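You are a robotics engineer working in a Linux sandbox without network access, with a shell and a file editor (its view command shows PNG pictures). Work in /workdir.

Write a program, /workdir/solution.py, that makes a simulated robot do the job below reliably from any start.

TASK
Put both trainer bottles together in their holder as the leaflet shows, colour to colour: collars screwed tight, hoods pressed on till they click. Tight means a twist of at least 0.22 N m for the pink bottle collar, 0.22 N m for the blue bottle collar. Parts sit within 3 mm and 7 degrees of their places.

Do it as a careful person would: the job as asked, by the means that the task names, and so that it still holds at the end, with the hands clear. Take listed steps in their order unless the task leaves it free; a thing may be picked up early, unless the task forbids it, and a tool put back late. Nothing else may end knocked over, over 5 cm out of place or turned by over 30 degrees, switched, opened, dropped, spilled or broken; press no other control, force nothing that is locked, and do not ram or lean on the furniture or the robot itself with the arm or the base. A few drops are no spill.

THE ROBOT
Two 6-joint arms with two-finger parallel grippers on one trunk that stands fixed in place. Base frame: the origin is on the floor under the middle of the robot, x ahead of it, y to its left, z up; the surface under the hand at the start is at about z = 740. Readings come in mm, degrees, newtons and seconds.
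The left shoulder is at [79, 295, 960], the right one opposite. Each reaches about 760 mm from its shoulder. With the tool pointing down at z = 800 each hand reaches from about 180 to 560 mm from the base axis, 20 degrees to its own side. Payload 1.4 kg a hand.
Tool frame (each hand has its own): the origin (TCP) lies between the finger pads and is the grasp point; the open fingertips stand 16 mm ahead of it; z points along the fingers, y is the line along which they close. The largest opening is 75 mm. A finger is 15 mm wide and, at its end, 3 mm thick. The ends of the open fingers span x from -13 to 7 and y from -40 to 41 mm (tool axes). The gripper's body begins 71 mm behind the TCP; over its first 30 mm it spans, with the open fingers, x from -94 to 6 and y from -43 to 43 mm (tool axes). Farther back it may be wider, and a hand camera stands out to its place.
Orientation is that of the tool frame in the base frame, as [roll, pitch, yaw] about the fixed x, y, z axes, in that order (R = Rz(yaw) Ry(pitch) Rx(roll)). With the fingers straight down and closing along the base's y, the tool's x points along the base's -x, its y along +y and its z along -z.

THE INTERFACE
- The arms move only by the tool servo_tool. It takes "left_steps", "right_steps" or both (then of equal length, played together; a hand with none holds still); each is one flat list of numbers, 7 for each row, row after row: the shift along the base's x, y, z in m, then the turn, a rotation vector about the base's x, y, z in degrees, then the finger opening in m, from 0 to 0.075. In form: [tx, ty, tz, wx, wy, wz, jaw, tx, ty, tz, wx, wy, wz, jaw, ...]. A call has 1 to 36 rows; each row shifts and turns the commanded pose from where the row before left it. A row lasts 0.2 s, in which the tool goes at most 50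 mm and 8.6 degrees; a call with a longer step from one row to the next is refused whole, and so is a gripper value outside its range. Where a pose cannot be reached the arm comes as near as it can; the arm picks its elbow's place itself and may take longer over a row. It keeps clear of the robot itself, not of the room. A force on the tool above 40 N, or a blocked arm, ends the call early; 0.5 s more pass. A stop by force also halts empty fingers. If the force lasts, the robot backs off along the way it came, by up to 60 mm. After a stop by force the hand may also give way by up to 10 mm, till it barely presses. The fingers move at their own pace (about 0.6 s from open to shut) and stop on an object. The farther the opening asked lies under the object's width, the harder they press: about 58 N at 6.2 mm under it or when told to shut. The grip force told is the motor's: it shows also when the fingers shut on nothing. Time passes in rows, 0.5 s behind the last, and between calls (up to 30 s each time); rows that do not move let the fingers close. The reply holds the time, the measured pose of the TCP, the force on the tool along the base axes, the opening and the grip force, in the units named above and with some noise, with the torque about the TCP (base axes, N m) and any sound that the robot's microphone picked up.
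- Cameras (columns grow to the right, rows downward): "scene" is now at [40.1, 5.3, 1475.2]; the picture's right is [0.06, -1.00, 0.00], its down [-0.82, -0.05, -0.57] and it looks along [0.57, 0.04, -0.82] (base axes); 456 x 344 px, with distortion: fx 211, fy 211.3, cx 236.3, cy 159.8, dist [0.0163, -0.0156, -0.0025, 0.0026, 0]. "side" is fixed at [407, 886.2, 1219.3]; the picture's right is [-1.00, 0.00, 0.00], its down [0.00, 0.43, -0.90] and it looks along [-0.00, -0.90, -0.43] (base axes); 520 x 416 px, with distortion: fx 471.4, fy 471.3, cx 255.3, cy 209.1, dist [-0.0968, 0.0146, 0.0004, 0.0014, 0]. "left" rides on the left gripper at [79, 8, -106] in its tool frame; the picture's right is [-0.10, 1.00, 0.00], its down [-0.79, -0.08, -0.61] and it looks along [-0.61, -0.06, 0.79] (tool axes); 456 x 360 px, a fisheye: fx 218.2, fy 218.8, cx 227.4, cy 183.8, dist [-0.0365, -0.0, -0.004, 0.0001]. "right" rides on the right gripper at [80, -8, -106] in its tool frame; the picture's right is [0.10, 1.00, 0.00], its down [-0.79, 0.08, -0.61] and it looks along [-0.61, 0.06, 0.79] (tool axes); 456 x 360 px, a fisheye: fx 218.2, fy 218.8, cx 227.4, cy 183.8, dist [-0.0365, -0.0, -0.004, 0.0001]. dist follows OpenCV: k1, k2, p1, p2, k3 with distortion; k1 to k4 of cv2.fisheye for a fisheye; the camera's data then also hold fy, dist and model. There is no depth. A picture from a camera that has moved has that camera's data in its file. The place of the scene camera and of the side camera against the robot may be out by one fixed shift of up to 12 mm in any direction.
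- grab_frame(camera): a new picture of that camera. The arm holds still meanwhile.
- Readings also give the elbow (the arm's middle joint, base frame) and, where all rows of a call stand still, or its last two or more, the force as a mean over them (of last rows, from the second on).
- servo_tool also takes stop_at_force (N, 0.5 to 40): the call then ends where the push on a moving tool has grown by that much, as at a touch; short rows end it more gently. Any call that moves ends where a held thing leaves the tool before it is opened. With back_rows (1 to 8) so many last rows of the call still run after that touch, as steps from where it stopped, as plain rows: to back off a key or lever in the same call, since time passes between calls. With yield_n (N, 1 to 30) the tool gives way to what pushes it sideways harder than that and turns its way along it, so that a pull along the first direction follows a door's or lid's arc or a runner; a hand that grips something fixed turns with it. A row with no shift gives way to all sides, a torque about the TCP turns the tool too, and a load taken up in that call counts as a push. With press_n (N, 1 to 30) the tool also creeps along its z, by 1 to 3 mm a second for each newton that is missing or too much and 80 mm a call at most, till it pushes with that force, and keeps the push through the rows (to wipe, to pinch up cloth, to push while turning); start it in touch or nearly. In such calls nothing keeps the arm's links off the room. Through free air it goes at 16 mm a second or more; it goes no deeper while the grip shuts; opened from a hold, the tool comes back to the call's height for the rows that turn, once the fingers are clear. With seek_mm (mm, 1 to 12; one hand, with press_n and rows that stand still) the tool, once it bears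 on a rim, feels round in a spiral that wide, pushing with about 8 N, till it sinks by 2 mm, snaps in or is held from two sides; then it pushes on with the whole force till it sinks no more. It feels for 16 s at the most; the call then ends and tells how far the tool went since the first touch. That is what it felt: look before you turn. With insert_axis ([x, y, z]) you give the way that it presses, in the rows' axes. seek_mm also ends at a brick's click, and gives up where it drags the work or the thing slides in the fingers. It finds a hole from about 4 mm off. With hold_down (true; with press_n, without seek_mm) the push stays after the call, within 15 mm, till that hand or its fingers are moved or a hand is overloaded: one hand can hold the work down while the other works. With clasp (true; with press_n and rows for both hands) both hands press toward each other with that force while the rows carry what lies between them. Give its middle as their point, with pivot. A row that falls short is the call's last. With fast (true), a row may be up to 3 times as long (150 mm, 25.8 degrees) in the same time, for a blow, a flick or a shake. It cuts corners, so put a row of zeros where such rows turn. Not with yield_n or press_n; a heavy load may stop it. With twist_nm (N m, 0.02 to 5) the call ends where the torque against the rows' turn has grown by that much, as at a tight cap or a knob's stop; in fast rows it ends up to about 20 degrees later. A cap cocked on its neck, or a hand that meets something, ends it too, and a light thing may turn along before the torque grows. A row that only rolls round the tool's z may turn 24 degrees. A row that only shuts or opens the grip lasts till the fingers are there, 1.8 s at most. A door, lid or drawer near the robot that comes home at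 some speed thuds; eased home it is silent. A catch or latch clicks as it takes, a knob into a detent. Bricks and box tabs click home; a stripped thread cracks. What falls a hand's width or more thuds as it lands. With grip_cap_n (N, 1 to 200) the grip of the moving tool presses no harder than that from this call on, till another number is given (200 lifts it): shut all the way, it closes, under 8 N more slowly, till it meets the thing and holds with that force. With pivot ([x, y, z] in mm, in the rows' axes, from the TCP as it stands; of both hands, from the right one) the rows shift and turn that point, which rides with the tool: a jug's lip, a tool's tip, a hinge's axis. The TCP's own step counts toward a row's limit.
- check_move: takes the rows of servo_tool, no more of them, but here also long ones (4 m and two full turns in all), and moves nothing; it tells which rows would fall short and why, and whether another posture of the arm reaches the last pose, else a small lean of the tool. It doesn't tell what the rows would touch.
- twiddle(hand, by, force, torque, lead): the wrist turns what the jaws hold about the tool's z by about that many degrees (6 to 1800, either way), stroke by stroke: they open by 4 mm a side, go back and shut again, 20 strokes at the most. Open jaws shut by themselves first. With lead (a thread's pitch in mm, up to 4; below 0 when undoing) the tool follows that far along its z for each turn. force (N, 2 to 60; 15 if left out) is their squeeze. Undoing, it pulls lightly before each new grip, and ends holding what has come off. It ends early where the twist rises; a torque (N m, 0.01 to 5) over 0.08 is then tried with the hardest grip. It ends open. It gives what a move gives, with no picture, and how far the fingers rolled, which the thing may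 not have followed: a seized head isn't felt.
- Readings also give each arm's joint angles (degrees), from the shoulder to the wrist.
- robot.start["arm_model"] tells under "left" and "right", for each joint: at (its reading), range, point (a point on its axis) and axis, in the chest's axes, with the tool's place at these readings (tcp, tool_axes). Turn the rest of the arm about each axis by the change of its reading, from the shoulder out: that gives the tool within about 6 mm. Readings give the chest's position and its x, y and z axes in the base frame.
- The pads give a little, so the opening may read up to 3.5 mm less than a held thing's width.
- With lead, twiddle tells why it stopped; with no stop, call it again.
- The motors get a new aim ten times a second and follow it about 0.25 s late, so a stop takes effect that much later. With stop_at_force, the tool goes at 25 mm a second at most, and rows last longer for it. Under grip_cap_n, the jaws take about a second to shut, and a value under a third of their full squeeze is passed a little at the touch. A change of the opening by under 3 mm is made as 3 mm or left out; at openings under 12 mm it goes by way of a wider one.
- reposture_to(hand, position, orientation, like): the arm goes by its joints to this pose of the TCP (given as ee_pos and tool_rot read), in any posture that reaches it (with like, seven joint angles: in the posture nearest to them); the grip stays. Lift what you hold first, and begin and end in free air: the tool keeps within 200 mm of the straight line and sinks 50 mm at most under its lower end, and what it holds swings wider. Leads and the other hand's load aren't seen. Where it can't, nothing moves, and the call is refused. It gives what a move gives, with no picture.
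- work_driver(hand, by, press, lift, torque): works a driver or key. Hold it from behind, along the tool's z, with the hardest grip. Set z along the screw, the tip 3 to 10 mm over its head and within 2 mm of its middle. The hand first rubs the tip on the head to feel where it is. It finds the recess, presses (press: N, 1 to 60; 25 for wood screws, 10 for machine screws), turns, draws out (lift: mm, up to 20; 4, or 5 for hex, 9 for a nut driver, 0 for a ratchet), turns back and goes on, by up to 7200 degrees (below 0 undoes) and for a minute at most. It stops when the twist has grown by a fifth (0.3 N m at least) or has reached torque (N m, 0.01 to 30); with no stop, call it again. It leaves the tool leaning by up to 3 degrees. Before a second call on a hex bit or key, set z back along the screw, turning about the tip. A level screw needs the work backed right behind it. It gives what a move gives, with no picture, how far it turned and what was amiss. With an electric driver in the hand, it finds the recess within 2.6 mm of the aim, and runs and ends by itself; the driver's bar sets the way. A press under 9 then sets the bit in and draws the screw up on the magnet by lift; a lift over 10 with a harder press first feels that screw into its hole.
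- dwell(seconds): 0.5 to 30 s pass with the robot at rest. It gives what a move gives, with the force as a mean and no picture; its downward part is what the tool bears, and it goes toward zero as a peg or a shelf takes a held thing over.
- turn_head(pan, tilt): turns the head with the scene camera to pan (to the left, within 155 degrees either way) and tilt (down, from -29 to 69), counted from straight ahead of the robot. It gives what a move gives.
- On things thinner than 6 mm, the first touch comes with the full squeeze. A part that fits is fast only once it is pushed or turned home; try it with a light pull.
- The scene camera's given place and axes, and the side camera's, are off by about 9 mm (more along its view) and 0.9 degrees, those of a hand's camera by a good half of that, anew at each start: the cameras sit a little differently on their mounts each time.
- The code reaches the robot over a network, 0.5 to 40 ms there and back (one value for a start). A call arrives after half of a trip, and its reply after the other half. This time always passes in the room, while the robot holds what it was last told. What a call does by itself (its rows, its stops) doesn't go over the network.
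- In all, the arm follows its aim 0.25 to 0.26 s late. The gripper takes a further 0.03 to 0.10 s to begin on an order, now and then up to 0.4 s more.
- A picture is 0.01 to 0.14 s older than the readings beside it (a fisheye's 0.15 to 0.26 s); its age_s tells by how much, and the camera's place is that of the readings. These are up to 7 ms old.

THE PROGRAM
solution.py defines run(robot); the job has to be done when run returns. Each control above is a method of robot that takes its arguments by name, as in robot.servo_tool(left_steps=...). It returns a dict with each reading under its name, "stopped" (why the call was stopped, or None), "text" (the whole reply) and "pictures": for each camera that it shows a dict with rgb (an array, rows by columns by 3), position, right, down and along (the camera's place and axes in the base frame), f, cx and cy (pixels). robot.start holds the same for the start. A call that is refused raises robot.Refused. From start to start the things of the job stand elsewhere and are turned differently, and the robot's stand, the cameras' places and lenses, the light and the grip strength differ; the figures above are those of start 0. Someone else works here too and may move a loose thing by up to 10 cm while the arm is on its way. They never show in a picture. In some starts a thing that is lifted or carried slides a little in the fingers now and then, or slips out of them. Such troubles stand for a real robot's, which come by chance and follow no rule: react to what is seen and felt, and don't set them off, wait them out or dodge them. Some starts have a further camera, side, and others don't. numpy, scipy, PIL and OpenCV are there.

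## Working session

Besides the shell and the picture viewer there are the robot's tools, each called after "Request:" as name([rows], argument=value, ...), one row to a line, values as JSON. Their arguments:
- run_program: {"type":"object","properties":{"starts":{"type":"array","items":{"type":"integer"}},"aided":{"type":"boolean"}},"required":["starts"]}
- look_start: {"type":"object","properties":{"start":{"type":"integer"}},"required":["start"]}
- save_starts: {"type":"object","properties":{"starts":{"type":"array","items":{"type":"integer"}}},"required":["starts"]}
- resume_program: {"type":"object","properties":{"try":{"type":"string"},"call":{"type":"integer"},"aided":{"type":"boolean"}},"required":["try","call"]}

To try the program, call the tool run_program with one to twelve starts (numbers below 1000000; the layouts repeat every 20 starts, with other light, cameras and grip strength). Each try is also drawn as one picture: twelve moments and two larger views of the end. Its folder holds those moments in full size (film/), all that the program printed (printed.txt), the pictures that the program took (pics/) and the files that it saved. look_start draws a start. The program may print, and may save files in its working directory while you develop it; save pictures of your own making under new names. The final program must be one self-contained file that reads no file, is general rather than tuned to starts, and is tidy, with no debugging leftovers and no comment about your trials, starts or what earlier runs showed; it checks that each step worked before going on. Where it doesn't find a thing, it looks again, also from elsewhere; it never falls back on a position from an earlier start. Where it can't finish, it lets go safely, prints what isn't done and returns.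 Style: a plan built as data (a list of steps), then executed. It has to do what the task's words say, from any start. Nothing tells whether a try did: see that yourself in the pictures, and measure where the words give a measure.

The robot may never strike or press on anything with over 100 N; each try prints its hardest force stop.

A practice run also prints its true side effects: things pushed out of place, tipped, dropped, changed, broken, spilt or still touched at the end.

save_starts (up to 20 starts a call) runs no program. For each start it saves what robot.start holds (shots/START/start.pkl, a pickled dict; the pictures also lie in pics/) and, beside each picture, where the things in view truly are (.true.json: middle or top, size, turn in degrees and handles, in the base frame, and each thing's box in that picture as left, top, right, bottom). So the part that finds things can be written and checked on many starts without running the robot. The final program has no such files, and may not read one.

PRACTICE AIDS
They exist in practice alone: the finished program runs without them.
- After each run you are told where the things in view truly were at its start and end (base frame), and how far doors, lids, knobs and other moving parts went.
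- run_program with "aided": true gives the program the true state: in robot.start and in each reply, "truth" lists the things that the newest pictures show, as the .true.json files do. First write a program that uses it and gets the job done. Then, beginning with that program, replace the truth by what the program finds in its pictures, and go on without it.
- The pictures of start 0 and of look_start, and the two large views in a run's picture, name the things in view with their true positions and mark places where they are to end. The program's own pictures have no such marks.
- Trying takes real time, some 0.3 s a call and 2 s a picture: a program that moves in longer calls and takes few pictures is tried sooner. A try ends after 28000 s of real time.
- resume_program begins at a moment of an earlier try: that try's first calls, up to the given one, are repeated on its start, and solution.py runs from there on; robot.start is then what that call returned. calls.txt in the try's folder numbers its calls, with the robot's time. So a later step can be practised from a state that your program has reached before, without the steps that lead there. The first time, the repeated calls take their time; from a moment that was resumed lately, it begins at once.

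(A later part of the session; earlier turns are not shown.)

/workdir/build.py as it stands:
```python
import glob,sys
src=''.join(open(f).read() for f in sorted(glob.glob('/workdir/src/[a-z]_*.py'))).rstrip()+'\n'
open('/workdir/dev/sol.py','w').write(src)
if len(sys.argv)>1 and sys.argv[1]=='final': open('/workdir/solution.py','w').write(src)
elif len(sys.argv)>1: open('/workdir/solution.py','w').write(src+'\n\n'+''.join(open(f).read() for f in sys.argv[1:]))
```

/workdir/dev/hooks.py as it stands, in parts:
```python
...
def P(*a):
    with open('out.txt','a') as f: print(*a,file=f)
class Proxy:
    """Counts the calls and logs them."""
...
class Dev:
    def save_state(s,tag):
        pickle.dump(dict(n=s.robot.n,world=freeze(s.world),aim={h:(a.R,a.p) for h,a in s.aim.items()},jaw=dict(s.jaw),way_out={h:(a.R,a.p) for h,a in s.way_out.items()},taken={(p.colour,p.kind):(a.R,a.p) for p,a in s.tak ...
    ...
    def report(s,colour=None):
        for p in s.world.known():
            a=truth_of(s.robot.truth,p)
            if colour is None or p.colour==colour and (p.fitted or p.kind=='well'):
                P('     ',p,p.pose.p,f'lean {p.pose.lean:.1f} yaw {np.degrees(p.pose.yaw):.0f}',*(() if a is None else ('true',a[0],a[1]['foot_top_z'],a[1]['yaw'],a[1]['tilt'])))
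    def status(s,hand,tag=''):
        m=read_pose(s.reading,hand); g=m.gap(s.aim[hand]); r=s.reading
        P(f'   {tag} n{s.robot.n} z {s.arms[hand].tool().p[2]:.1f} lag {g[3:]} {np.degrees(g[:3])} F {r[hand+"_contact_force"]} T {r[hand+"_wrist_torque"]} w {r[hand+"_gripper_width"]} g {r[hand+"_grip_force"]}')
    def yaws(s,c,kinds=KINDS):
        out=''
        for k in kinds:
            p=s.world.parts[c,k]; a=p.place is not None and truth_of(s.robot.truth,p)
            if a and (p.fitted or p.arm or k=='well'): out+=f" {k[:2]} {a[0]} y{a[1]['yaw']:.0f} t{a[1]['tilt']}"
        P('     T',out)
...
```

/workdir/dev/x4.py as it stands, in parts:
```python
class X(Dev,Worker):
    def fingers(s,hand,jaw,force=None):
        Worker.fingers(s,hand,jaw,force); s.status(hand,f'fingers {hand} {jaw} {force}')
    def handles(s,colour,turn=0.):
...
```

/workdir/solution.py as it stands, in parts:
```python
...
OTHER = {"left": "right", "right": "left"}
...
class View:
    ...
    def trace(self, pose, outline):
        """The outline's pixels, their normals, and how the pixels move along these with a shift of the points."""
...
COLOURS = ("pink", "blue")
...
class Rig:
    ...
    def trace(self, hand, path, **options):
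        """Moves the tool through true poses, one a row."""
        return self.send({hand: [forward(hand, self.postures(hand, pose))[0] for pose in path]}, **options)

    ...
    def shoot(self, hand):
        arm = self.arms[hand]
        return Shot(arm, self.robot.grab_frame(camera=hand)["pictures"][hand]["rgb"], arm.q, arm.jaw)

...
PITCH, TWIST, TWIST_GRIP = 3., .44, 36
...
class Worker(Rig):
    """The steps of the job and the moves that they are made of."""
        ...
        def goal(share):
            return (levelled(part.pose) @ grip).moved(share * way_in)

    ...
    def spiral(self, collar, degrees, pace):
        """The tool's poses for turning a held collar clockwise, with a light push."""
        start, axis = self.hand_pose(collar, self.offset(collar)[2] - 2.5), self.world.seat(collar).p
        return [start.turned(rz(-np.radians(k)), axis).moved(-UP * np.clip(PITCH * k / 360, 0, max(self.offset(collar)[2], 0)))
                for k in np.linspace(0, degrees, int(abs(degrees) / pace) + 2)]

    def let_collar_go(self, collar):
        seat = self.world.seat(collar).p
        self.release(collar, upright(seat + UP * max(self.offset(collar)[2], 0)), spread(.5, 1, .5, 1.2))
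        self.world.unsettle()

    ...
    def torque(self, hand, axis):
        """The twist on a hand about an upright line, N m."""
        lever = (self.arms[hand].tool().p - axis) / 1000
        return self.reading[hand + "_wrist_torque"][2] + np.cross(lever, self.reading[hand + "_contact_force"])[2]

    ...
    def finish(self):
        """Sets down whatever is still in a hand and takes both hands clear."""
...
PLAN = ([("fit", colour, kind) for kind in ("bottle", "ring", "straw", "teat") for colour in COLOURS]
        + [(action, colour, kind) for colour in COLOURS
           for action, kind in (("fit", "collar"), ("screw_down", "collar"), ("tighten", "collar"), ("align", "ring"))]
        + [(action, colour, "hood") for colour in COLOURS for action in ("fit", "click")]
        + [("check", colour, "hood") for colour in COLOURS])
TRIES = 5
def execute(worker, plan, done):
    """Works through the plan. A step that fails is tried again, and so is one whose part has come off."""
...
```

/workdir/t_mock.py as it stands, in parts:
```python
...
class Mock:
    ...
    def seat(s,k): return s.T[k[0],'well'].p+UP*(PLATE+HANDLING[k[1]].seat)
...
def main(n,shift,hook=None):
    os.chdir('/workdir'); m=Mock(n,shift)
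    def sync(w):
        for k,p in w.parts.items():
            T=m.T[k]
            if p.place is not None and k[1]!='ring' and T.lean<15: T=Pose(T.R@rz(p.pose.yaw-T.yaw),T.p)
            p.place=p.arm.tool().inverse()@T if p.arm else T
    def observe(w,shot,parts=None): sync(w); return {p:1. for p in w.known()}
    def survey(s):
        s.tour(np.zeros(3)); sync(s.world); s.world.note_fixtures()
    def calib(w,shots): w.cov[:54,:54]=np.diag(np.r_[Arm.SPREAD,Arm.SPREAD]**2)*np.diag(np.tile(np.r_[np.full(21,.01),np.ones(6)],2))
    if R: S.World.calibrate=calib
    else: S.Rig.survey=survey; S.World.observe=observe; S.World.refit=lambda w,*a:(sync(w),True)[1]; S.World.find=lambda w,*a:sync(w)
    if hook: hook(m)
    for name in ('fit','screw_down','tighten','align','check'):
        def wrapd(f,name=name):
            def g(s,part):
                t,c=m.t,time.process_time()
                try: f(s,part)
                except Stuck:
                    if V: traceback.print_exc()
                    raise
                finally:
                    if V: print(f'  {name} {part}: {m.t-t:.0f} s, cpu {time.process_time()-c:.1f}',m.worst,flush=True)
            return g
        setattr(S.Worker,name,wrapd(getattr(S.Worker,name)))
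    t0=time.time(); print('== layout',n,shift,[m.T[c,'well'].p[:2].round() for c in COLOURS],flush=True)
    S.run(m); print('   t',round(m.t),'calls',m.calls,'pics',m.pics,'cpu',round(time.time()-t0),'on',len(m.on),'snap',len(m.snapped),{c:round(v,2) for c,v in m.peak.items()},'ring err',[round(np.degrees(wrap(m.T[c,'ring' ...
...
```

```bash
cd /workdir; cat > dev/x5.py <<'EOF'
HALF=True; CAP=760; TRIES=3
class Late(Exception): pass
class X(Dev,Worker):
    pressing=False
    def send(s,paths,rest=1,**kw):
        if s.robot.t>CAP: raise Late()
        r=Worker.send(s,paths,rest,**kw)
        if s.pressing:
            for h in paths: s.status(h,'press')
        return r
    def fingers(s,hand,jaw,force=None):
        Worker.fingers(s,hand,jaw,force); s.status(hand,f'fingers {hand} {jaw} {force}')
    def sink(s,hand,goal):
        Worker.sink(s,hand,goal); s.status(hand,f'sunk to {goal.p[2]:.1f}')
    def press(s,hood):
        s.pressing=True; hand=hood.arm.hand
        try: Worker.press(s,hood)
        finally: s.pressing=False; s.shoot(OTHER[hand]); s.yaws(hood.colour,('well','bottle','collar','hood'))
    def handles(s,colour):
        y=Worker.handles(s,colour); P('  handles',round(y,1)); s.yaws(colour,('well','bottle','ring','teat','collar')); return y
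    def twist(s,collar,degrees,push):
        h=collar.arm.hand
        s.trace(h,s.spiral(collar,degrees,7.7),push,twist_nm=.3); s.status(h,f'twisted {degrees:.0f}'); s.let_collar_go(collar)
    def wring(s,collar,way):
        axis=s.world.seat(collar).p; o=OTHER[way.hand]; log=[(round(s.torque(way.hand,axis),2),round(-s.torque(o,axis),2))]; tight=False
        path=s.spiral(collar,way.stroke,2); s.shoot(way.hand); s.yaws(collar.colour,('bottle','ring','teat','collar'))
        for k,tool in enumerate(path):
            s.trace(way.hand,[tool],rest=3); log.append((round(s.torque(way.hand,axis),2),round(-s.torque(o,axis),2)))
            if min(s.torque(way.hand,axis),-s.torque(o,axis))>TWIST: tight=True; break
        P('  wring',way.hand,[(float(a),float(b)) for a,b in log],tight); s.shoot(way.hand); s.yaws(collar.colour,('bottle','ring','teat','collar'))
        return tight
    def recover(s):
        P('  RECOVER',s.robot.n); Worker.recover(s); s.report()
def logged(name):
    def f(s,part):
        P(f'===== {name} {part} call {s.robot.n} t={s.robot.t} cpu={time.process_time():.0f}')
        try: getattr(Worker,name)(s,part)
        except (Stuck,s.robot.Refused) as e: P('  FAIL',name,part,e); s.save_state(f'fail_{name}_{part.colour}_{part.kind}_{s.robot.n}'); raise
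        s.yaws(part.colour); s.save_state(f'{name}_{part.colour}_{part.kind}')
    return f
for _n in ('fit','screw_down','tighten','align','check'): setattr(X,_n,logged(_n))
X.retighten=logged('tighten')
def run(robot):
    s,done=X(Proxy(robot)),set()
    colour=COLOURS[int(os.getcwd()[-1])%2] if os.getcwd()[-1].isdigit() else 'pink'
    plan=[p for p in PLAN if p[1]==colour or p[2]=='bottle']+[('retighten',colour,'collar')] if HALF else PLAN
    try:
        s.survey(); s.save_state('survey'); s.report()
        execute(s,plan,done)
        s.finish()
    except Late: print('late')
    except Exception: P(traceback.format_exc()); print(traceback.format_exc()[-300:])
    print('left',len(plan)-len(done),'t',s.robot.t,'calls',s.robot.n)
EOF
python3 build.py dev/hooks.py dev/x5.py; cat > /tmp/t_dev.py <<'EOF'
import sys,os; sys.path.insert(0,'/workdir'); sys.argv=['x','0']
import importlib.util
spec=importlib.util.spec_from_file_location('sol','/workdir/solution.py'); m=importlib.util.module_from_spec(spec); sys.modules['sol']=m; spec.loader.exec_module(m)
import t_mock as M
def hook(mm): os.makedirs('/tmp/devrun3',exist_ok=True); os.chdir('/tmp/devrun3')
M.main(3,[0,0],hook)
EOF
rm -rf /tmp/devrun3; python3 /tmp/t_dev.py; grep -v look /tmp/devrun3/out.txt | tail -50 | cut -c1-200
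```

```text
== layout 3 [0, 0] [array([358.,  92.]), array([470.,  27.])]
left 0 t 483.90000000000265 calls 435
   t 484 calls 435 pics 187 cpu 20 on 7 snap 1 {'pink': 0.0, 'blue': np.float64(0.48)} ring err [np.float64(-58.0), np.float64(-70.0)] gap (np.float64(15.5), 147) pen (0,) side 4.9
   TEXT 390 ['']
   TEXT 392 ['']
   TEXT 394 ['']
   fingers left 0 36 n394 z 809.6 lag [0. 0. 0.] [ 0. -0.  0.] F [0, 0, 0] T [0, 0, 0] w 52 g 15
   TEXT 396 ['']
   TEXT 398 ['']
   TEXT 400 ['']
   fingers right 0 36 n400 z 865.3 lag [-0.  0. -0.] [-0. -0. -0.] F [0, 0, np.float64(0.0)] T [0, 0, np.float64(1.9706174699584513e-16)] w 50.5 g 15
     T 
   TEXT 402 ['']
   TEXT 403 ['']
   TEXT 404 ['']
   TEXT 405 ['']
   TEXT 406 ['']
   TEXT 407 ['']
   TEXT 408 ['']
   TEXT 409 ['']
   TEXT 410 ['']
  wring right [(0.0, 0.0), (-0.0, -0.0), (0.06, 0.06), (0.12, 0.12), (0.18, 0.18), (0.24, 0.24), (0.3, 0.3), (0.36, 0.36), (0.42, 0.42), (0.48, 0.48)] True
     T 
   TEXT 412 ['']
   TEXT 413 ['']
   fingers right 68.5 None n413 z 865.3 lag [-0.  0. -0.] [-0. -0. -0.] F [0, 0, 0] T [0, 0, 0] w 68.5 g 0
   TEXT 414 ['']
   TEXT 416 ['']
   TEXT 417 ['']
   fingers right 0 36 n417 z 865.3 lag [-0.  0. -0.] [-0. -0. -0.] F [0, 0, np.float64(0.0)] T [0, 0, np.float64(-4.245527355087854e-16)] w 50.5 g 15
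     T 
   TEXT 419 ['']
   TEXT 420 ['']
   TEXT 421 ['']
   TEXT 422 ['']
   TEXT 423 ['']
   TEXT 424 ['']
   TEXT 425 ['']
   TEXT 426 ['']
   TEXT 427 ['']
  wring right [(-0.0, -0.0), (-0.0, -0.0), (0.06, 0.06), (0.12, 0.12), (0.18, 0.18), (0.24, 0.24), (0.3, 0.3), (0.36, 0.36), (0.42, 0.42), (0.48, 0.48)] True
     T 
   TEXT 429 ['']
   TEXT 430 ['']
   fingers right 68.5 None n430 z 865.3 lag [-0.  0. -0.] [-0. -0. -0.] F [0, 0, 0] T [0, 0, 0] w 68.5 g 0
   TEXT 431 ['']
   fingers left 70 None n431 z 809.6 lag [0. 0. 0.] [ 0. -0.  0.] F [0, 0, 0] T [0, 0, 0] w 70.0 g 0
   TEXT 432 ['']
   TEXT 433 ['']
     T 
#### state tighten_blue_collar call 433 t=475.70000000000266
   TEXT 434 ['']
   TEXT 435 ['']
```

Request:
run_program(starts=[72,73,74,75,76,77,78,79,80,81,82,83], aided=true)

```text
start 72: the program ran to its end; ended at 276 s after 254 calls; force stops 0; side effects: none; picture: runs/015_start72/film.png
truly, at the start (base frame, mm): twin bottle holder middle [451.0, 78.0, 754.0], turned 160.0 degrees; pink trainer bottle middle [523.0, 278.0, 800.0], turned -96.0 degrees; pink handle ring middle [523.0, 398.0, 777.0], turned -96.0 degrees; vent straw middle [448.0, 450.0, 793.0], turned -96.0 degrees; wide teat middle [452.0, 333.0, 764.0], turned -96.0 degrees; blue trainer bottle middle [510.0, -65.0, 796.0], turned -137.0 degrees; blue handle ring middle [496.0, -296.0, 777.0], turned -99.0 degrees; vent straw middle [410.0, -326.0, 793.0], turned -99.0 degrees; wide teat middle [445.0, -215.0, 764.0], turned -99.0 degrees; pink bottle collar middle [387.0, 289.0, 756.0], turned -96.0 degrees; pink teat hood middle [397.0, 392.0, 766.0], turned -96.0 degrees; blue bottle collar middle [394.0, -156.0, 756.0], turned -99.0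 degrees; blue teat hood middle [376.0, -257.0, 766.0], turned -99.0 degrees; white bottle tray middle [463.0, 360.0, 773.0], turned -96.0 degrees; cream bottle tray middle [449.0, -243.0, 773.0], turned -99.0 degrees; trainer bottle leaflet middle [725.0, 60.0, 873.0], turned -88.0 degrees
truly, at the end (base frame, mm): twin bottle holder middle [450.0, 78.0, 754.0], turned 160.0 degrees; pink trainer bottle middle [512.0, 57.0, 804.0], turned -118.0 degrees; pink handle ring middle [512.0, 57.0, 812.0], turned 161.0 degrees; vent straw middle [511.0, 57.0, 824.0], turned -149.0 degrees; wide teat middle [450.0, 333.0, 764.0], turned -103.0 degrees; blue trainer bottle middle [389.0, 100.0, 804.0], turned -110.0 degrees; blue handle ring middle [496.0, -296.0, 777.0], turned -99.0 degrees; vent straw middle [410.0, -326.0, 793.0], turned -99.0 degrees; wide teat middle [445.0, -215.0, 764.0], turned -99.0 degrees; pink bottle collar middle [387.0, 289.0, 756.0], turned -96.0 degrees; pink teat hood middle [397.0, 392.0, 766.0], turned -96.0 degrees; blue bottle collar middle [394.0, -156.0, 756.0], turned -99.0 degrees; blue teat hood middle [376.0, -257.0, 766.0], turned -99.0 degrees; white bottle tray middle [463.0, 359.0, 773.0], turned -96.0 degrees; cream bottle tray middle [449.0, -243.0, 773.0], turned -99.0 degrees
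fit pink teat: no way to the seat of the pink teat with this grip
fit pink teat: no way to the seat of the pink teat with this grip
fit pink teat: no way to the seat of the pink teat with this grip
left 8 t 276.0 calls 254

start 73: the program ran to its end; ended at 461 s after 347 calls; force stops 0; side effects: none; picture: runs/015_start73/film.png
truly, at the start (base frame, mm): twin bottle holder middle [350.0, 109.0, 754.0], turned 169.0 degrees; pink trainer bottle middle [427.0, 229.0, 796.0], turned 8.0 degrees; pink handle ring middle [406.0, 470.0, 777.0], turned -83.0 degrees; vent straw middle [321.0, 504.0, 793.0], turned -83.0 degrees; wide teat middle [351.0, 391.0, 764.0], turned -83.0 degrees; blue trainer bottle middle [481.0, -3.0, 796.0], turned 179.0 degrees; blue handle ring middle [391.0, -216.0, 777.0], turned -91.0 degrees; vent straw middle [311.0, -258.0, 793.0], turned -91.0 degrees; wide teat middle [329.0, -142.0, 764.0], turned -91.0 degrees; pink bottle collar middle [297.0, 334.0, 756.0], turned -83.0 degrees; pink teat hood middle [284.0, 436.0, 766.0], turned -83.0 degrees; blue bottle collar middle [270.0, -91.0, 756.0], turned -91.0 degrees; blue teat hood middle [267.0, -194.0, 766.0], turned -91.0 degrees; cream bottle tray middle [337.0, -170.0, 773.0], turned -91.0 degrees; white bottle tray middle [356.0, 419.0, 773.0], turned -83.0 degrees; trainer bottle leaflet middle [626.0, 111.0, 873.0], turned -91.0 degrees
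truly, at the end (base frame, mm): twin bottle holder middle [350.0, 109.0, 754.0], turned 169.0 degrees; pink trainer bottle middle [414.0, 97.0, 804.0], turned -7.0 degrees; pink handle ring middle [406.0, 470.0, 777.0], turned -83.0 degrees; vent straw middle [321.0, 504.0, 793.0], turned -83.0 degrees; wide teat middle [351.0, 391.0, 764.0], turned -83.0 degrees; blue trainer bottle middle [287.0, 121.0, 804.0], turned 140.0 degrees; blue handle ring middle [287.0, 121.0, 812.0], turned 96.0 degrees; vent straw middle [287.0, 121.0, 823.0], turned -110.0 degrees; wide teat middle [287.0, 121.0, 881.0], turned -135.0 degrees; pink bottle collar middle [297.0, 334.0, 756.0], turned -83.0 degrees; pink teat hood middle [284.0, 436.0, 766.0], turned -83.0 degrees; blue bottle collar middle [287.0, 121.0, 857.0], turned 87.0 degrees; blue teat hood middle [267.0, -194.0, 766.0], turned -91.0 degrees; cream bottle tray middle [337.0, -170.0, 773.0], turned -91.0 degrees; trainer bottle leaflet middle [626.0, 111.0, 873.0], turned -91.0 degrees; white bottle tray middle [356.0, 419.0, 773.0], turned -83.0 degrees
tighten blue collar: the blue bottle is not where it was
tighten blue collar: the blue bottle is not where it was
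^^^^^^^^^
  File "solution.py", line 728, in patches
    cv2.fillConvexPoly(mask, hull, 0)
    ~~~~~~~~~~~~~~~~~~^^^^^^^^^^^^^^^
cv2.error: OpenCV(4.12.0) /io/opencv/modules/imgproc/src/drawing.cpp:2404: error: (-215:Assertion failed) points.checkVector(2, CV_32S) >= 0 in function 'fillConvexPoly'


left 5 t 460.8 calls 347

start 74: the program ran to its end; ended at 761 s after 648 calls; force stops 0; side effects: none; picture: runs/015_start74/film.png
truly, at the start (base frame, mm): twin bottle holder middle [368.0, 11.0, 754.0], turned 17.0 degrees; pink trainer bottle middle [506.0, 191.0, 796.0], turned -143.0 degrees; pink handle ring middle [395.0, 285.0, 777.0], turned -90.0 degrees; vent straw middle [315.0, 328.0, 793.0], turned -90.0 degrees; wide teat middle [332.0, 212.0, 764.0], turned -90.0 degrees; blue trainer bottle middle [417.0, -224.0, 800.0], turned -88.0 degrees; blue handle ring middle [408.0, -344.0, 777.0], turned -88.0 degrees; vent straw middle [329.0, -390.0, 793.0], turned -88.0 degrees; wide teat middle [342.0, -274.0, 764.0], turned -88.0 degrees; pink bottle collar middle [272.0, 162.0, 756.0], turned -90.0 degrees; pink teat hood middle [270.0, 265.0, 766.0], turned -90.0 degrees; blue bottle collar middle [281.0, -226.0, 756.0], turned -88.0 degrees; blue teat hood middle [282.0, -329.0, 766.0], turned -88.0 degrees; cream bottle tray middle [351.0, -301.0, 773.0], turned -88.0 degrees; white bottle tray middle [340.0, 240.0, 773.0], turned -90.0 degrees; trainer bottle leaflet middle [627.0, -79.0, 873.0], turned -89.0 degrees
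truly, at the end (base frame, mm): twin bottle holder middle [367.0, 13.0, 754.0], turned 16.0 degrees; pink trainer bottle middle [305.0, -5.0, 804.0], turned 100.0 degrees; pink handle ring middle [305.0, -5.0, 812.0], turned 113.0 degrees; vent straw middle [305.0, -5.0, 823.0], turned 134.0 degrees; wide teat middle [305.0, -5.0, 881.0], turned 153.0 degrees; blue trainer bottle middle [429.0, 31.0, 804.0], turned -56.0 degrees; blue handle ring middle [408.0, -344.0, 777.0], turned -88.0 degrees; vent straw middle [329.0, -390.0, 793.0], turned -88.0 degrees; wide teat middle [342.0, -274.0, 764.0], turned -88.0 degrees; pink bottle collar middle [305.0, -5.0, 857.0], turned 106.0 degrees; pink teat hood middle [305.0, -5.0, 886.0], turned -42.0 degrees; blue bottle collar middle [281.0, -226.0, 756.0], turned -88.0 degrees; blue teat hood middle [282.0, -329.0, 766.0], turned -88.0 degrees; cream bottle tray middle [351.0, -301.0, 773.0], turned -88.0 degrees; white bottle tray middle [340.0, 240.0, 773.0], turned -90.0 degrees; trainer bottle leaflet middle [627.0, -79.0, 873.0], turned -89.0 degrees
retighten pink collar: the pink collar does not get tight
late
left 1 t 760.8 calls 648

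start 75: the program ran to its end; ended at 640 s after 528 calls; force stops 0; side effects: none; picture: runs/015_start75/film.png
truly, at the start (base frame, mm): twin bottle holder middle [403.0, 0.0, 754.0], turned -176.0 degrees; pink trainer bottle middle [473.0, 211.0, 800.0], turned -88.0 degrees; pink handle ring middle [456.0, 331.0, 777.0], turned -88.0 degrees; vent straw middle [375.0, 372.0, 793.0], turned -88.0 degrees; wide teat middle [395.0, 256.0, 764.0], turned -88.0 degrees; blue trainer bottle middle [456.0, -203.0, 800.0], turned -83.0 degrees; blue handle ring middle [458.0, -324.0, 777.0], turned -83.0 degrees; vent straw middle [384.0, -377.0, 793.0], turned -83.0 degrees; wide teat middle [387.0, -259.0, 764.0], turned -83.0 degrees; pink bottle collar middle [337.0, 205.0, 756.0], turned -88.0 degrees; pink teat hood middle [332.0, 308.0, 766.0], turned -88.0 degrees; blue bottle collar middle [321.0, -217.0, 756.0], turned -83.0 degrees; blue teat hood middle [332.0, -320.0, 766.0], turned -83.0 degrees; white bottle tray middle [403.0, 284.0, 773.0], turned -88.0 degrees; cream bottle tray middle [398.0, -286.0, 773.0], turned -83.0 degrees; trainer bottle leaflet middle [669.0, 0.0, 873.0], turned -93.0 degrees
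truly, at the end (base frame, mm): twin bottle holder middle [402.0, -1.0, 754.0], turned -175.0 degrees; pink trainer bottle middle [467.0, 4.0, 804.0], turned -89.0 degrees; pink handle ring middle [456.0, 331.0, 777.0], turned -88.0 degrees; vent straw middle [375.0, 372.0, 793.0], turned -88.0 degrees; wide teat middle [395.0, 256.0, 764.0], turned -88.0 degrees; blue trainer bottle middle [338.0, -6.0, 804.0], turned -156.0 degrees; blue handle ring middle [338.0, -6.0, 812.0], turned -111.0 degrees; vent straw middle [337.0, -6.0, 824.0], turned -133.0 degrees; wide teat middle [337.0, -6.0, 881.0], turned -156.0 degrees; pink bottle collar middle [337.0, 205.0, 756.0], turned -88.0 degrees; pink teat hood middle [332.0, 308.0, 766.0], turned -88.0 degrees; blue bottle collar middle [338.0, -6.0, 857.0], turned 64.0 degrees; blue teat hood middle [338.0, -6.0, 886.0], turned -158.0 degrees; white bottle tray middle [403.0, 284.0, 773.0], turned -88.0 degrees; cream bottle tray middle [398.0, -287.0, 773.0], turned -83.0 degrees
retighten blue collar: the blue bottle is not where it was
retighten blue collar: the blue bottle is not where it was
retighten blue collar: the handles of the blue ring don't show
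left 1 t 640.4 calls 528

start 76: the program ran to its end; ended at 761 s after 653 calls; force stops 0; side effects: pink trainer is still touched; pink hood is still touched; picture: runs/015_start76/film.png
truly, at the start (base frame, mm): twin bottle holder middle [484.0, 64.0, 754.0], turned 3.0 degrees; pink trainer bottle middle [583.0, 177.0, 796.0], turned 29.0 degrees; pink handle ring middle [545.0, 385.0, 777.0], turned -90.0 degrees; vent straw middle [465.0, 428.0, 793.0], turned -90.0 degrees; wide teat middle [482.0, 312.0, 764.0], turned -90.0 degrees; blue trainer bottle middle [558.0, -145.0, 800.0], turned -90.0 degrees; blue handle ring middle [545.0, -265.0, 777.0], turned -90.0 degrees; vent straw middle [465.0, -308.0, 793.0], turned -90.0 degrees; wide teat middle [482.0, -192.0, 764.0], turned -90.0 degrees; pink bottle collar middle [422.0, 262.0, 756.0], turned -90.0 degrees; pink teat hood middle [420.0, 365.0, 766.0], turned -90.0 degrees; blue bottle collar middle [422.0, -142.0, 756.0], turned -90.0 degrees; blue teat hood middle [420.0, -245.0, 766.0], turned -90.0 degrees; cream bottle tray middle [490.0, -220.0, 773.0], turned -90.0 degrees; white bottle tray middle [490.0, 340.0, 773.0], turned -90.0 degrees
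truly, at the end (base frame, mm): twin bottle holder middle [483.0, 59.0, 754.0], turned 5.0 degrees; pink trainer bottle middle [418.0, 55.0, 805.0], turned -86.0 degrees; pink handle ring middle [418.0, 56.0, 813.0], turned 81.0 degrees; vent straw middle [419.0, 55.0, 824.0], turned 116.0 degrees; wide teat middle [419.0, 56.0, 882.0], turned 128.0 degrees; blue trainer bottle middle [548.0, 64.0, 804.0], turned -56.0 degrees; blue handle ring middle [545.0, -265.0, 777.0], turned -90.0 degrees; vent straw middle [465.0, -308.0, 793.0], turned -90.0 degrees; wide teat middle [482.0, -192.0, 764.0], turned -90.0 degrees; pink bottle collar middle [418.0, 55.0, 858.0], turned 101.0 degrees; pink teat hood middle [418.0, 56.0, 887.0], turned -68.0 degrees; blue bottle collar middle [422.0, -142.0, 756.0], turned -90.0 degrees; blue teat hood middle [420.0, -245.0, 766.0], turned -90.0 degrees; white bottle tray middle [490.0, 340.0, 773.0], turned -90.0 degrees; cream bottle tray middle [490.0, -220.0, 773.0], turned -90.0 degrees; teal motor top middle [458.0, 60.0, 505.0], turned -90.0 degrees
retighten pink collar: the pink bottle is not where it was
late
left 1 t 760.5 calls 653

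start 77: the program ran to its end; ended at 764 s after 568 calls; force stops 0; side effects: none; picture: runs/015_start77/film.png
truly, at the start (base frame, mm): twin bottle holder middle [327.0, -20.0, 754.0], turned -41.0 degrees; pink trainer bottle middle [420.0, 218.0, 800.0], turned -86.0 degrees; pink handle ring middle [398.0, 337.0, 777.0], turned -86.0 degrees; vent straw middle [315.0, 374.0, 793.0], turned -86.0 degrees; wide teat middle [340.0, 259.0, 764.0], turned -86.0 degrees; blue trainer bottle middle [421.0, -213.0, 800.0], turned -90.0 degrees; blue handle ring middle [409.0, -333.0, 777.0], turned -90.0 degrees; vent straw middle [329.0, -376.0, 793.0], turned -90.0 degrees; wide teat middle [345.0, -260.0, 764.0], turned -90.0 degrees; pink bottle collar middle [284.0, 205.0, 756.0], turned -86.0 degrees; pink teat hood middle [275.0, 308.0, 766.0], turned -86.0 degrees; blue bottle collar middle [285.0, -211.0, 756.0], turned -90.0 degrees; blue teat hood middle [283.0, -314.0, 766.0], turned -90.0 degrees; cream bottle tray middle [353.0, -288.0, 773.0], turned -90.0 degrees; white bottle tray middle [346.0, 288.0, 773.0], turned -86.0 degrees; trainer bottle leaflet middle [629.0, -9.0, 873.0], turned -79.0 degrees
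truly, at the end (base frame, mm): twin bottle holder middle [327.0, -21.0, 754.0], turned -41.0 degrees; pink trainer bottle middle [279.0, 22.0, 804.0], turned -123.0 degrees; pink handle ring middle [398.0, 337.0, 777.0], turned -86.0 degrees; vent straw middle [315.0, 374.0, 793.0], turned -86.0 degrees; wide teat middle [340.0, 259.0, 764.0], turned -86.0 degrees; blue trainer bottle middle [376.0, -64.0, 804.0], turned 44.0 degrees; blue handle ring middle [377.0, -64.0, 812.0], turned 55.0 degrees; vent straw middle [376.0, -64.0, 824.0], turned 59.0 degrees; wide teat middle [376.0, -63.0, 881.0], turned 38.0 degrees; pink bottle collar middle [284.0, 205.0, 756.0], turned -86.0 degrees; pink teat hood middle [275.0, 308.0, 766.0], turned -86.0 degrees; blue bottle collar middle [376.0, -64.0, 861.0], turned 43.0 degrees; blue teat hood middle [284.0, -314.0, 766.0], turned -90.0 degrees; white bottle tray middle [346.0, 288.0, 773.0], turned -86.0 degrees; trainer bottle leaflet middle [629.0, -9.0, 873.0], turned -79.0 degrees; cream bottle tray middle [353.0, -288.0, 773.0], turned -90.0 degrees
screw_down blue collar: the blue collar does not go down its thread
screw_down blue collar: the blue collar does not go down its thread
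late
left 6 t 764.5 calls 568

start 78: the program ran to its end; ended at 540 s after 434 calls; force stops 0; side effects: none; picture: runs/015_start78/film.png
truly, at the start (base frame, mm): twin bottle holder middle [479.0, -63.0, 754.0], turned 97.0 degrees; pink trainer bottle middle [552.0, 166.0, 800.0], turned -94.0 degrees; pink handle ring middle [547.0, 286.0, 777.0], turned -94.0 degrees; vent straw middle [470.0, 334.0, 793.0], turned -94.0 degrees; wide teat middle [479.0, 218.0, 764.0], turned -94.0 degrees; blue trainer bottle middle [608.0, -152.0, 796.0], turned -59.0 degrees; blue handle ring middle [566.0, -376.0, 777.0], turned -88.0 degrees; vent straw middle [488.0, -422.0, 793.0], turned -88.0 degrees; wide teat middle [500.0, -306.0, 764.0], turned -88.0 degrees; pink bottle collar middle [416.0, 172.0, 756.0], turned -94.0 degrees; pink teat hood middle [421.0, 275.0, 766.0], turned -94.0 degrees; blue bottle collar middle [438.0, -258.0, 756.0], turned -88.0 degrees; blue teat hood middle [440.0, -361.0, 766.0], turned -88.0 degrees; cream bottle tray middle [509.0, -333.0, 773.0], turned -88.0 degrees; white bottle tray middle [489.0, 245.0, 773.0], turned -94.0 degrees
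truly, at the end (base frame, mm): twin bottle holder middle [479.0, -63.0, 754.0], turned 97.0 degrees; pink trainer bottle middle [488.0, -127.0, 804.0], turned 66.0 degrees; pink handle ring middle [488.0, -126.0, 812.0], turned 104.0 degrees; vent straw middle [487.0, -127.0, 823.0], turned 38.0 degrees; wide teat middle [488.0, -127.0, 881.0], turned 57.0 degrees; blue trainer bottle middle [471.0, 1.0, 804.0], turned -40.0 degrees; blue handle ring middle [566.0, -376.0, 777.0], turned -88.0 degrees; vent straw middle [488.0, -422.0, 793.0], turned -88.0 degrees; wide teat middle [500.0, -306.0, 764.0], turned -88.0 degrees; pink bottle collar middle [488.0, -127.0, 857.0], turned -42.0 degrees; pink teat hood middle [421.0, 274.0, 766.0], turned -94.0 degrees; blue bottle collar middle [438.0, -258.0, 756.0], turned -88.0 degrees; blue teat hood middle [440.0, -361.0, 766.0], turned -88.0 degrees; cream bottle tray middle [509.0, -333.0, 773.0], turned -88.0 degrees; white bottle tray middle [489.0, 245.0, 773.0], turned -94.0 degrees
tighten pink collar: the pink bottle is not where it was
tighten pink collar: the pink bottle is not where it was
tighten pink collar: the pink bottle is not where it was
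left 5 t 539.9 calls 434

start 79: the program ran to its end; ended at 383 s after 313 calls; force stops 0; side effects: none; picture: runs/015_start79/film.png
truly, at the start (base frame, mm): twin bottle holder middle [313.0, 71.0, 754.0], turned -55.0 degrees; pink trainer bottle middle [410.0, 300.0, 800.0], turned -85.0 degrees; pink handle ring middle [388.0, 418.0, 777.0], turned -85.0 degrees; vent straw middle [304.0, 455.0, 793.0], turned -85.0 degrees; wide teat middle [331.0, 340.0, 764.0], turned -85.0 degrees; blue trainer bottle middle [417.0, -136.0, 800.0], turned -87.0 degrees; blue handle ring middle [411.0, -256.0, 777.0], turned -87.0 degrees; vent straw middle [333.0, -304.0, 793.0], turned -87.0 degrees; wide teat middle [344.0, -187.0, 764.0], turned -87.0 degrees; pink bottle collar middle [275.0, 286.0, 756.0], turned -85.0 degrees; pink teat hood middle [265.0, 388.0, 766.0], turned -85.0 degrees; blue bottle collar middle [281.0, -141.0, 756.0], turned -87.0 degrees; blue teat hood middle [285.0, -243.0, 766.0], turned -87.0 degrees; cream bottle tray middle [353.0, -215.0, 773.0], turned -87.0 degrees; trainer bottle leaflet middle [616.0, 33.0, 873.0], turned -98.0 degrees; white bottle tray middle [337.0, 369.0, 773.0], turned -85.0 degrees
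truly, at the end (base frame, mm): twin bottle holder middle [312.0, 70.0, 754.0], turned -55.0 degrees; pink trainer bottle middle [275.0, 124.0, 804.0], turned -126.0 degrees; pink handle ring middle [388.0, 418.0, 777.0], turned -85.0 degrees; vent straw middle [304.0, 455.0, 793.0], turned -85.0 degrees; wide teat middle [331.0, 340.0, 764.0], turned -85.0 degrees; blue trainer bottle middle [349.0, 17.0, 804.0], turned -116.0 degrees; blue handle ring middle [349.0, 17.0, 812.0], turned -110.0 degrees; vent straw middle [349.0, 17.0, 824.0], turned -91.0 degrees; wide teat middle [349.0, 16.0, 881.0], turned -114.0 degrees; pink bottle collar middle [275.0, 286.0, 756.0], turned -85.0 degrees; pink teat hood middle [265.0, 388.0, 766.0], turned -85.0 degrees; blue bottle collar middle [349.0, 17.0, 858.0], turned 174.0 degrees; blue teat hood middle [285.0, -244.0, 766.0], turned -87.0 degrees; cream bottle tray middle [354.0, -215.0, 773.0], turned -87.0 degrees; white bottle tray middle [337.0, 369.0, 773.0], turned -85.0 degrees; trainer bottle leaflet middle [616.0, 33.0, 873.0], turned -98.0 degrees
tighten blue collar: the blue bottle is not where it was
^^^^^^^^^
  File "solution.py", line 728, in patches
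    cv2.fillConvexPoly(mask, hull, 0)
    ~~~~~~~~~~~~~~~~~~^^^^^^^^^^^^^^^
cv2.error: OpenCV(4.12.0) /io/opencv/modules/imgproc/src/drawing.cpp:2404: error: (-215:Assertion failed) points.checkVector(2, CV_32S) >= 0 in function 'fillConvexPoly'


left 5 t 383.0 calls 313

start 80: the program ran to its end; ended at 760 s after 653 calls; force stops 0; side effects: pink trainer is still touched; pink hood is still touched; picture: runs/015_start80/film.png
truly, at the start (base frame, mm): twin bottle holder middle [481.0, 69.0, 754.0], turned -82.0 degrees; pink trainer bottle middle [599.0, 171.0, 796.0], turned 59.0 degrees; pink handle ring middle [561.0, 400.0, 777.0], turned -89.0 degrees; vent straw middle [480.0, 441.0, 793.0], turned -89.0 degrees; wide teat middle [500.0, 325.0, 764.0], turned -89.0 degrees; blue trainer bottle middle [556.0, -162.0, 800.0], turned -85.0 degrees; blue handle ring middle [553.0, -283.0, 777.0], turned -85.0 degrees; vent straw middle [477.0, -332.0, 793.0], turned -85.0 degrees; wide teat middle [484.0, -215.0, 764.0], turned -85.0 degrees; pink bottle collar middle [441.0, 274.0, 756.0], turned -89.0 degrees; pink teat hood middle [437.0, 377.0, 766.0], turned -89.0 degrees; blue bottle collar middle [421.0, -170.0, 756.0], turned -85.0 degrees; blue teat hood middle [427.0, -273.0, 766.0], turned -85.0 degrees; white bottle tray middle [507.0, 353.0, 773.0], turned -89.0 degrees; cream bottle tray middle [495.0, -243.0, 773.0], turned -85.0 degrees
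truly, at the end (base frame, mm): twin bottle holder middle [482.0, 70.0, 754.0], turned -82.0 degrees; pink trainer bottle middle [474.0, 135.0, 803.0], turned 30.0 degrees; pink handle ring middle [473.0, 137.0, 811.0], turned -98.0 degrees; vent straw middle [473.0, 136.0, 822.0], turned -155.0 degrees; wide teat middle [474.0, 136.0, 880.0], turned -160.0 degrees; blue trainer bottle middle [491.0, 5.0, 804.0], turned -78.0 degrees; blue handle ring middle [553.0, -283.0, 777.0], turned -85.0 degrees; vent straw middle [477.0, -332.0, 793.0], turned -85.0 degrees; wide teat middle [484.0, -215.0, 764.0], turned -85.0 degrees; pink bottle collar middle [474.0, 136.0, 856.0], turned 131.0 degrees; pink teat hood middle [474.0, 136.0, 885.0], turned 59.0 degrees; blue bottle collar middle [421.0, -170.0, 756.0], turned -85.0 degrees; blue teat hood middle [427.0, -273.0, 766.0], turned -85.0 degrees; white bottle tray middle [507.0, 353.0, 773.0], turned -89.0 degrees; trainer bottle leaflet middle [772.0, 34.0, 873.0], turned -91.0 degrees; teal motor top middle [458.0, 60.0, 505.0], turned -90.0 degrees
tighten pink collar: the pink bottle is not where it was
late
left 1 t 760.1 calls 653

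start 81: the program ran to its end; ended at 596 s after 528 calls; force stops 0; side effects: none; picture: runs/015_start81/film.png
truly, at the start (base frame, mm): twin bottle holder middle [436.0, 78.0, 754.0], turned -42.0 degrees; pink trainer bottle middle [502.0, 273.0, 800.0], turned -92.0 degrees; pink handle ring middle [492.0, 393.0, 777.0], turned -92.0 degrees; vent straw middle [413.0, 439.0, 793.0], turned -92.0 degrees; wide teat middle [427.0, 322.0, 764.0], turned -92.0 degrees; blue trainer bottle middle [511.0, -137.0, 800.0], turned 65.0 degrees; blue handle ring middle [488.0, -271.0, 777.0], turned -94.0 degrees; vent straw middle [406.0, -308.0, 793.0], turned -94.0 degrees; wide teat middle [431.0, -193.0, 764.0], turned -94.0 degrees; pink bottle collar middle [366.0, 274.0, 756.0], turned -92.0 degrees; pink teat hood middle [367.0, 377.0, 766.0], turned -92.0 degrees; blue bottle collar middle [374.0, -139.0, 756.0], turned -94.0 degrees; blue teat hood middle [365.0, -242.0, 766.0], turned -94.0 degrees; white bottle tray middle [436.0, 350.0, 773.0], turned -92.0 degrees; cream bottle tray middle [437.0, -222.0, 773.0], turned -94.0 degrees; trainer bottle leaflet middle [724.0, 22.0, 873.0], turned -89.0 degrees
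truly, at the end (base frame, mm): twin bottle holder middle [472.0, 29.0, 754.0], turned -42.0 degrees; pink trainer bottle middle [423.0, 72.0, 804.0], turned -118.0 degrees; pink handle ring middle [492.0, 393.0, 777.0], turned -92.0 degrees; vent straw middle [413.0, 439.0, 793.0], turned -92.0 degrees; wide teat middle [427.0, 322.0, 764.0], turned -92.0 degrees; blue trainer bottle middle [520.0, -14.0, 804.0], turned 45.0 degrees; blue handle ring middle [520.0, -14.0, 812.0], turned -77.0 degrees; vent straw middle [520.0, -15.0, 824.0], turned -89.0 degrees; wide teat middle [520.0, -15.0, 881.0], turned -114.0 degrees; pink bottle collar middle [366.0, 274.0, 756.0], turned -92.0 degrees; pink teat hood middle [367.0, 377.0, 766.0], turned -92.0 degrees; blue bottle collar middle [520.0, -14.0, 858.0], turned -86.0 degrees; blue teat hood middle [364.0, -241.0, 766.0], turned -94.0 degrees; white bottle tray middle [436.0, 350.0, 773.0], turned -92.0 degrees; cream bottle tray middle [436.0, -222.0, 773.0], turned -94.0 degrees
fit pink bottle: the pink well is not where it was
fit blue ring: out of the right arm's reach
fit blue ring: no way to the seat of the blue ring with this grip
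tighten blue collar: the handles of the blue ring don't show
tighten blue collar: the blue bottle is not where it was
tighten blue collar: the blue bottle is not where it was
left 5 t 596.0 calls 528

start 82: the program ran to its end; ended at 454 s after 414 calls; force stops 0; side effects: none; picture: runs/015_start82/film.png
truly, at the start (base frame, mm): twin bottle holder middle [534.0, 7.0, 754.0], turned 102.0 degrees; pink trainer bottle middle [644.0, 238.0, 796.0], turned -167.0 degrees; pink handle ring middle [545.0, 335.0, 777.0], turned -90.0 degrees; vent straw middle [465.0, 378.0, 793.0], turned -90.0 degrees; wide teat middle [482.0, 262.0, 764.0], turned -90.0 degrees; blue trainer bottle middle [566.0, -201.0, 800.0], turned -93.0 degrees; blue handle ring middle [547.0, -321.0, 777.0], turned -93.0 degrees; vent straw middle [465.0, -359.0, 793.0], turned -93.0 degrees; wide teat middle [488.0, -244.0, 764.0], turned -93.0 degrees; pink bottle collar middle [422.0, 212.0, 756.0], turned -90.0 degrees; pink teat hood middle [420.0, 315.0, 766.0], turned -90.0 degrees; blue bottle collar middle [431.0, -191.0, 756.0], turned -93.0 degrees; blue teat hood middle [423.0, -294.0, 766.0], turned -93.0 degrees; white bottle tray middle [490.0, 290.0, 773.0], turned -90.0 degrees; cream bottle tray middle [495.0, -273.0, 773.0], turned -93.0 degrees
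truly, at the end (base frame, mm): twin bottle holder middle [522.0, -1.0, 754.0], turned 96.0 degrees; pink trainer bottle middle [528.0, -66.0, 804.0], turned 5.0 degrees; pink handle ring middle [528.0, -66.0, 812.0], turned 128.0 degrees; vent straw middle [528.0, -66.0, 824.0], turned 70.0 degrees; wide teat middle [528.0, -65.0, 881.0], turned 83.0 degrees; blue trainer bottle middle [515.0, 63.0, 804.0], turned -68.0 degrees; blue handle ring middle [547.0, -321.0, 777.0], turned -93.0 degrees; vent straw middle [465.0, -359.0, 793.0], turned -93.0 degrees; wide teat middle [488.0, -244.0, 764.0], turned -93.0 degrees; pink bottle collar middle [528.0, -66.0, 861.0], turned -149.0 degrees; pink teat hood middle [420.0, 315.0, 766.0], turned -90.0 degrees; blue bottle collar middle [431.0, -191.0, 756.0], turned -93.0 degrees; blue teat hood middle [423.0, -294.0, 766.0], turned -93.0 degrees; white bottle tray middle [490.0, 290.0, 773.0], turned -90.0 degrees; cream bottle tray middle [495.0, -273.0, 773.0], turned -93.0 degrees
screw_down pink collar: the handles of the pink ring don't show
screw_down pink collar: the pink collar is not where it was
screw_down pink collar: the pink collar is not where it was
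left 6 t 453.8 calls 414

start 83: the program ran to its end; ended at 274 s after 264 calls; force stops 0; side effects: none; picture: runs/015_start83/film.png
truly, at the start (base frame, mm): twin bottle holder middle [414.0, 59.0, 754.0], turned -30.0 degrees; pink trainer bottle middle [509.0, 237.0, 800.0], turned -88.0 degrees; pink handle ring middle [491.0, 356.0, 777.0], turned -88.0 degrees; vent straw middle [409.0, 396.0, 793.0], turned -88.0 degrees; wide teat middle [431.0, 281.0, 764.0], turned -88.0 degrees; blue trainer bottle middle [575.0, -100.0, 796.0], turned 50.0 degrees; blue handle ring middle [520.0, -327.0, 777.0], turned -91.0 degrees; vent straw middle [439.0, -369.0, 793.0], turned -91.0 degrees; wide teat middle [458.0, -253.0, 764.0], turned -91.0 degrees; pink bottle collar middle [373.0, 228.0, 756.0], turned -88.0 degrees; pink teat hood middle [367.0, 331.0, 766.0], turned -88.0 degrees; blue bottle collar middle [398.0, -203.0, 756.0], turned -91.0 degrees; blue teat hood middle [395.0, -306.0, 766.0], turned -91.0 degrees; white bottle tray middle [438.0, 309.0, 773.0], turned -88.0 degrees; cream bottle tray middle [466.0, -282.0, 773.0], turned -91.0 degrees
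truly, at the end (base frame, mm): twin bottle holder middle [414.0, 59.0, 754.0], turned -30.0 degrees; pink trainer bottle middle [357.0, 91.0, 804.0], turned -115.0 degrees; pink handle ring middle [491.0, 356.0, 777.0], turned -88.0 degrees; vent straw middle [409.0, 396.0, 793.0], turned -88.0 degrees; wide teat middle [431.0, 281.0, 764.0], turned -88.0 degrees; blue trainer bottle middle [470.0, 26.0, 804.0], turned 65.0 degrees; blue handle ring middle [470.0, 27.0, 812.0], turned -30.0 degrees; vent straw middle [470.0, 27.0, 824.0], turned -35.0 degrees; wide teat middle [453.0, -323.0, 764.0], turned -73.0 degrees; pink bottle collar middle [373.0, 228.0, 756.0], turned -88.0 degrees; pink teat hood middle [367.0, 331.0, 766.0], turned -88.0 degrees; blue bottle collar middle [398.0, -203.0, 756.0], turned -91.0 degrees; blue teat hood middle [395.0, -306.0, 766.0], turned -91.0 degrees; white bottle tray middle [438.0, 309.0, 773.0], turned -88.0 degrees; cream bottle tray middle [465.0, -281.0, 773.0], turned -91.0 degrees
fit blue teat: no way to the seat of the blue teat with this grip
fit blue teat: the blue teat is not where it was
fit blue teat: no way to the seat of the blue teat with this grip
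left 8 t 274.3 calls 264
```

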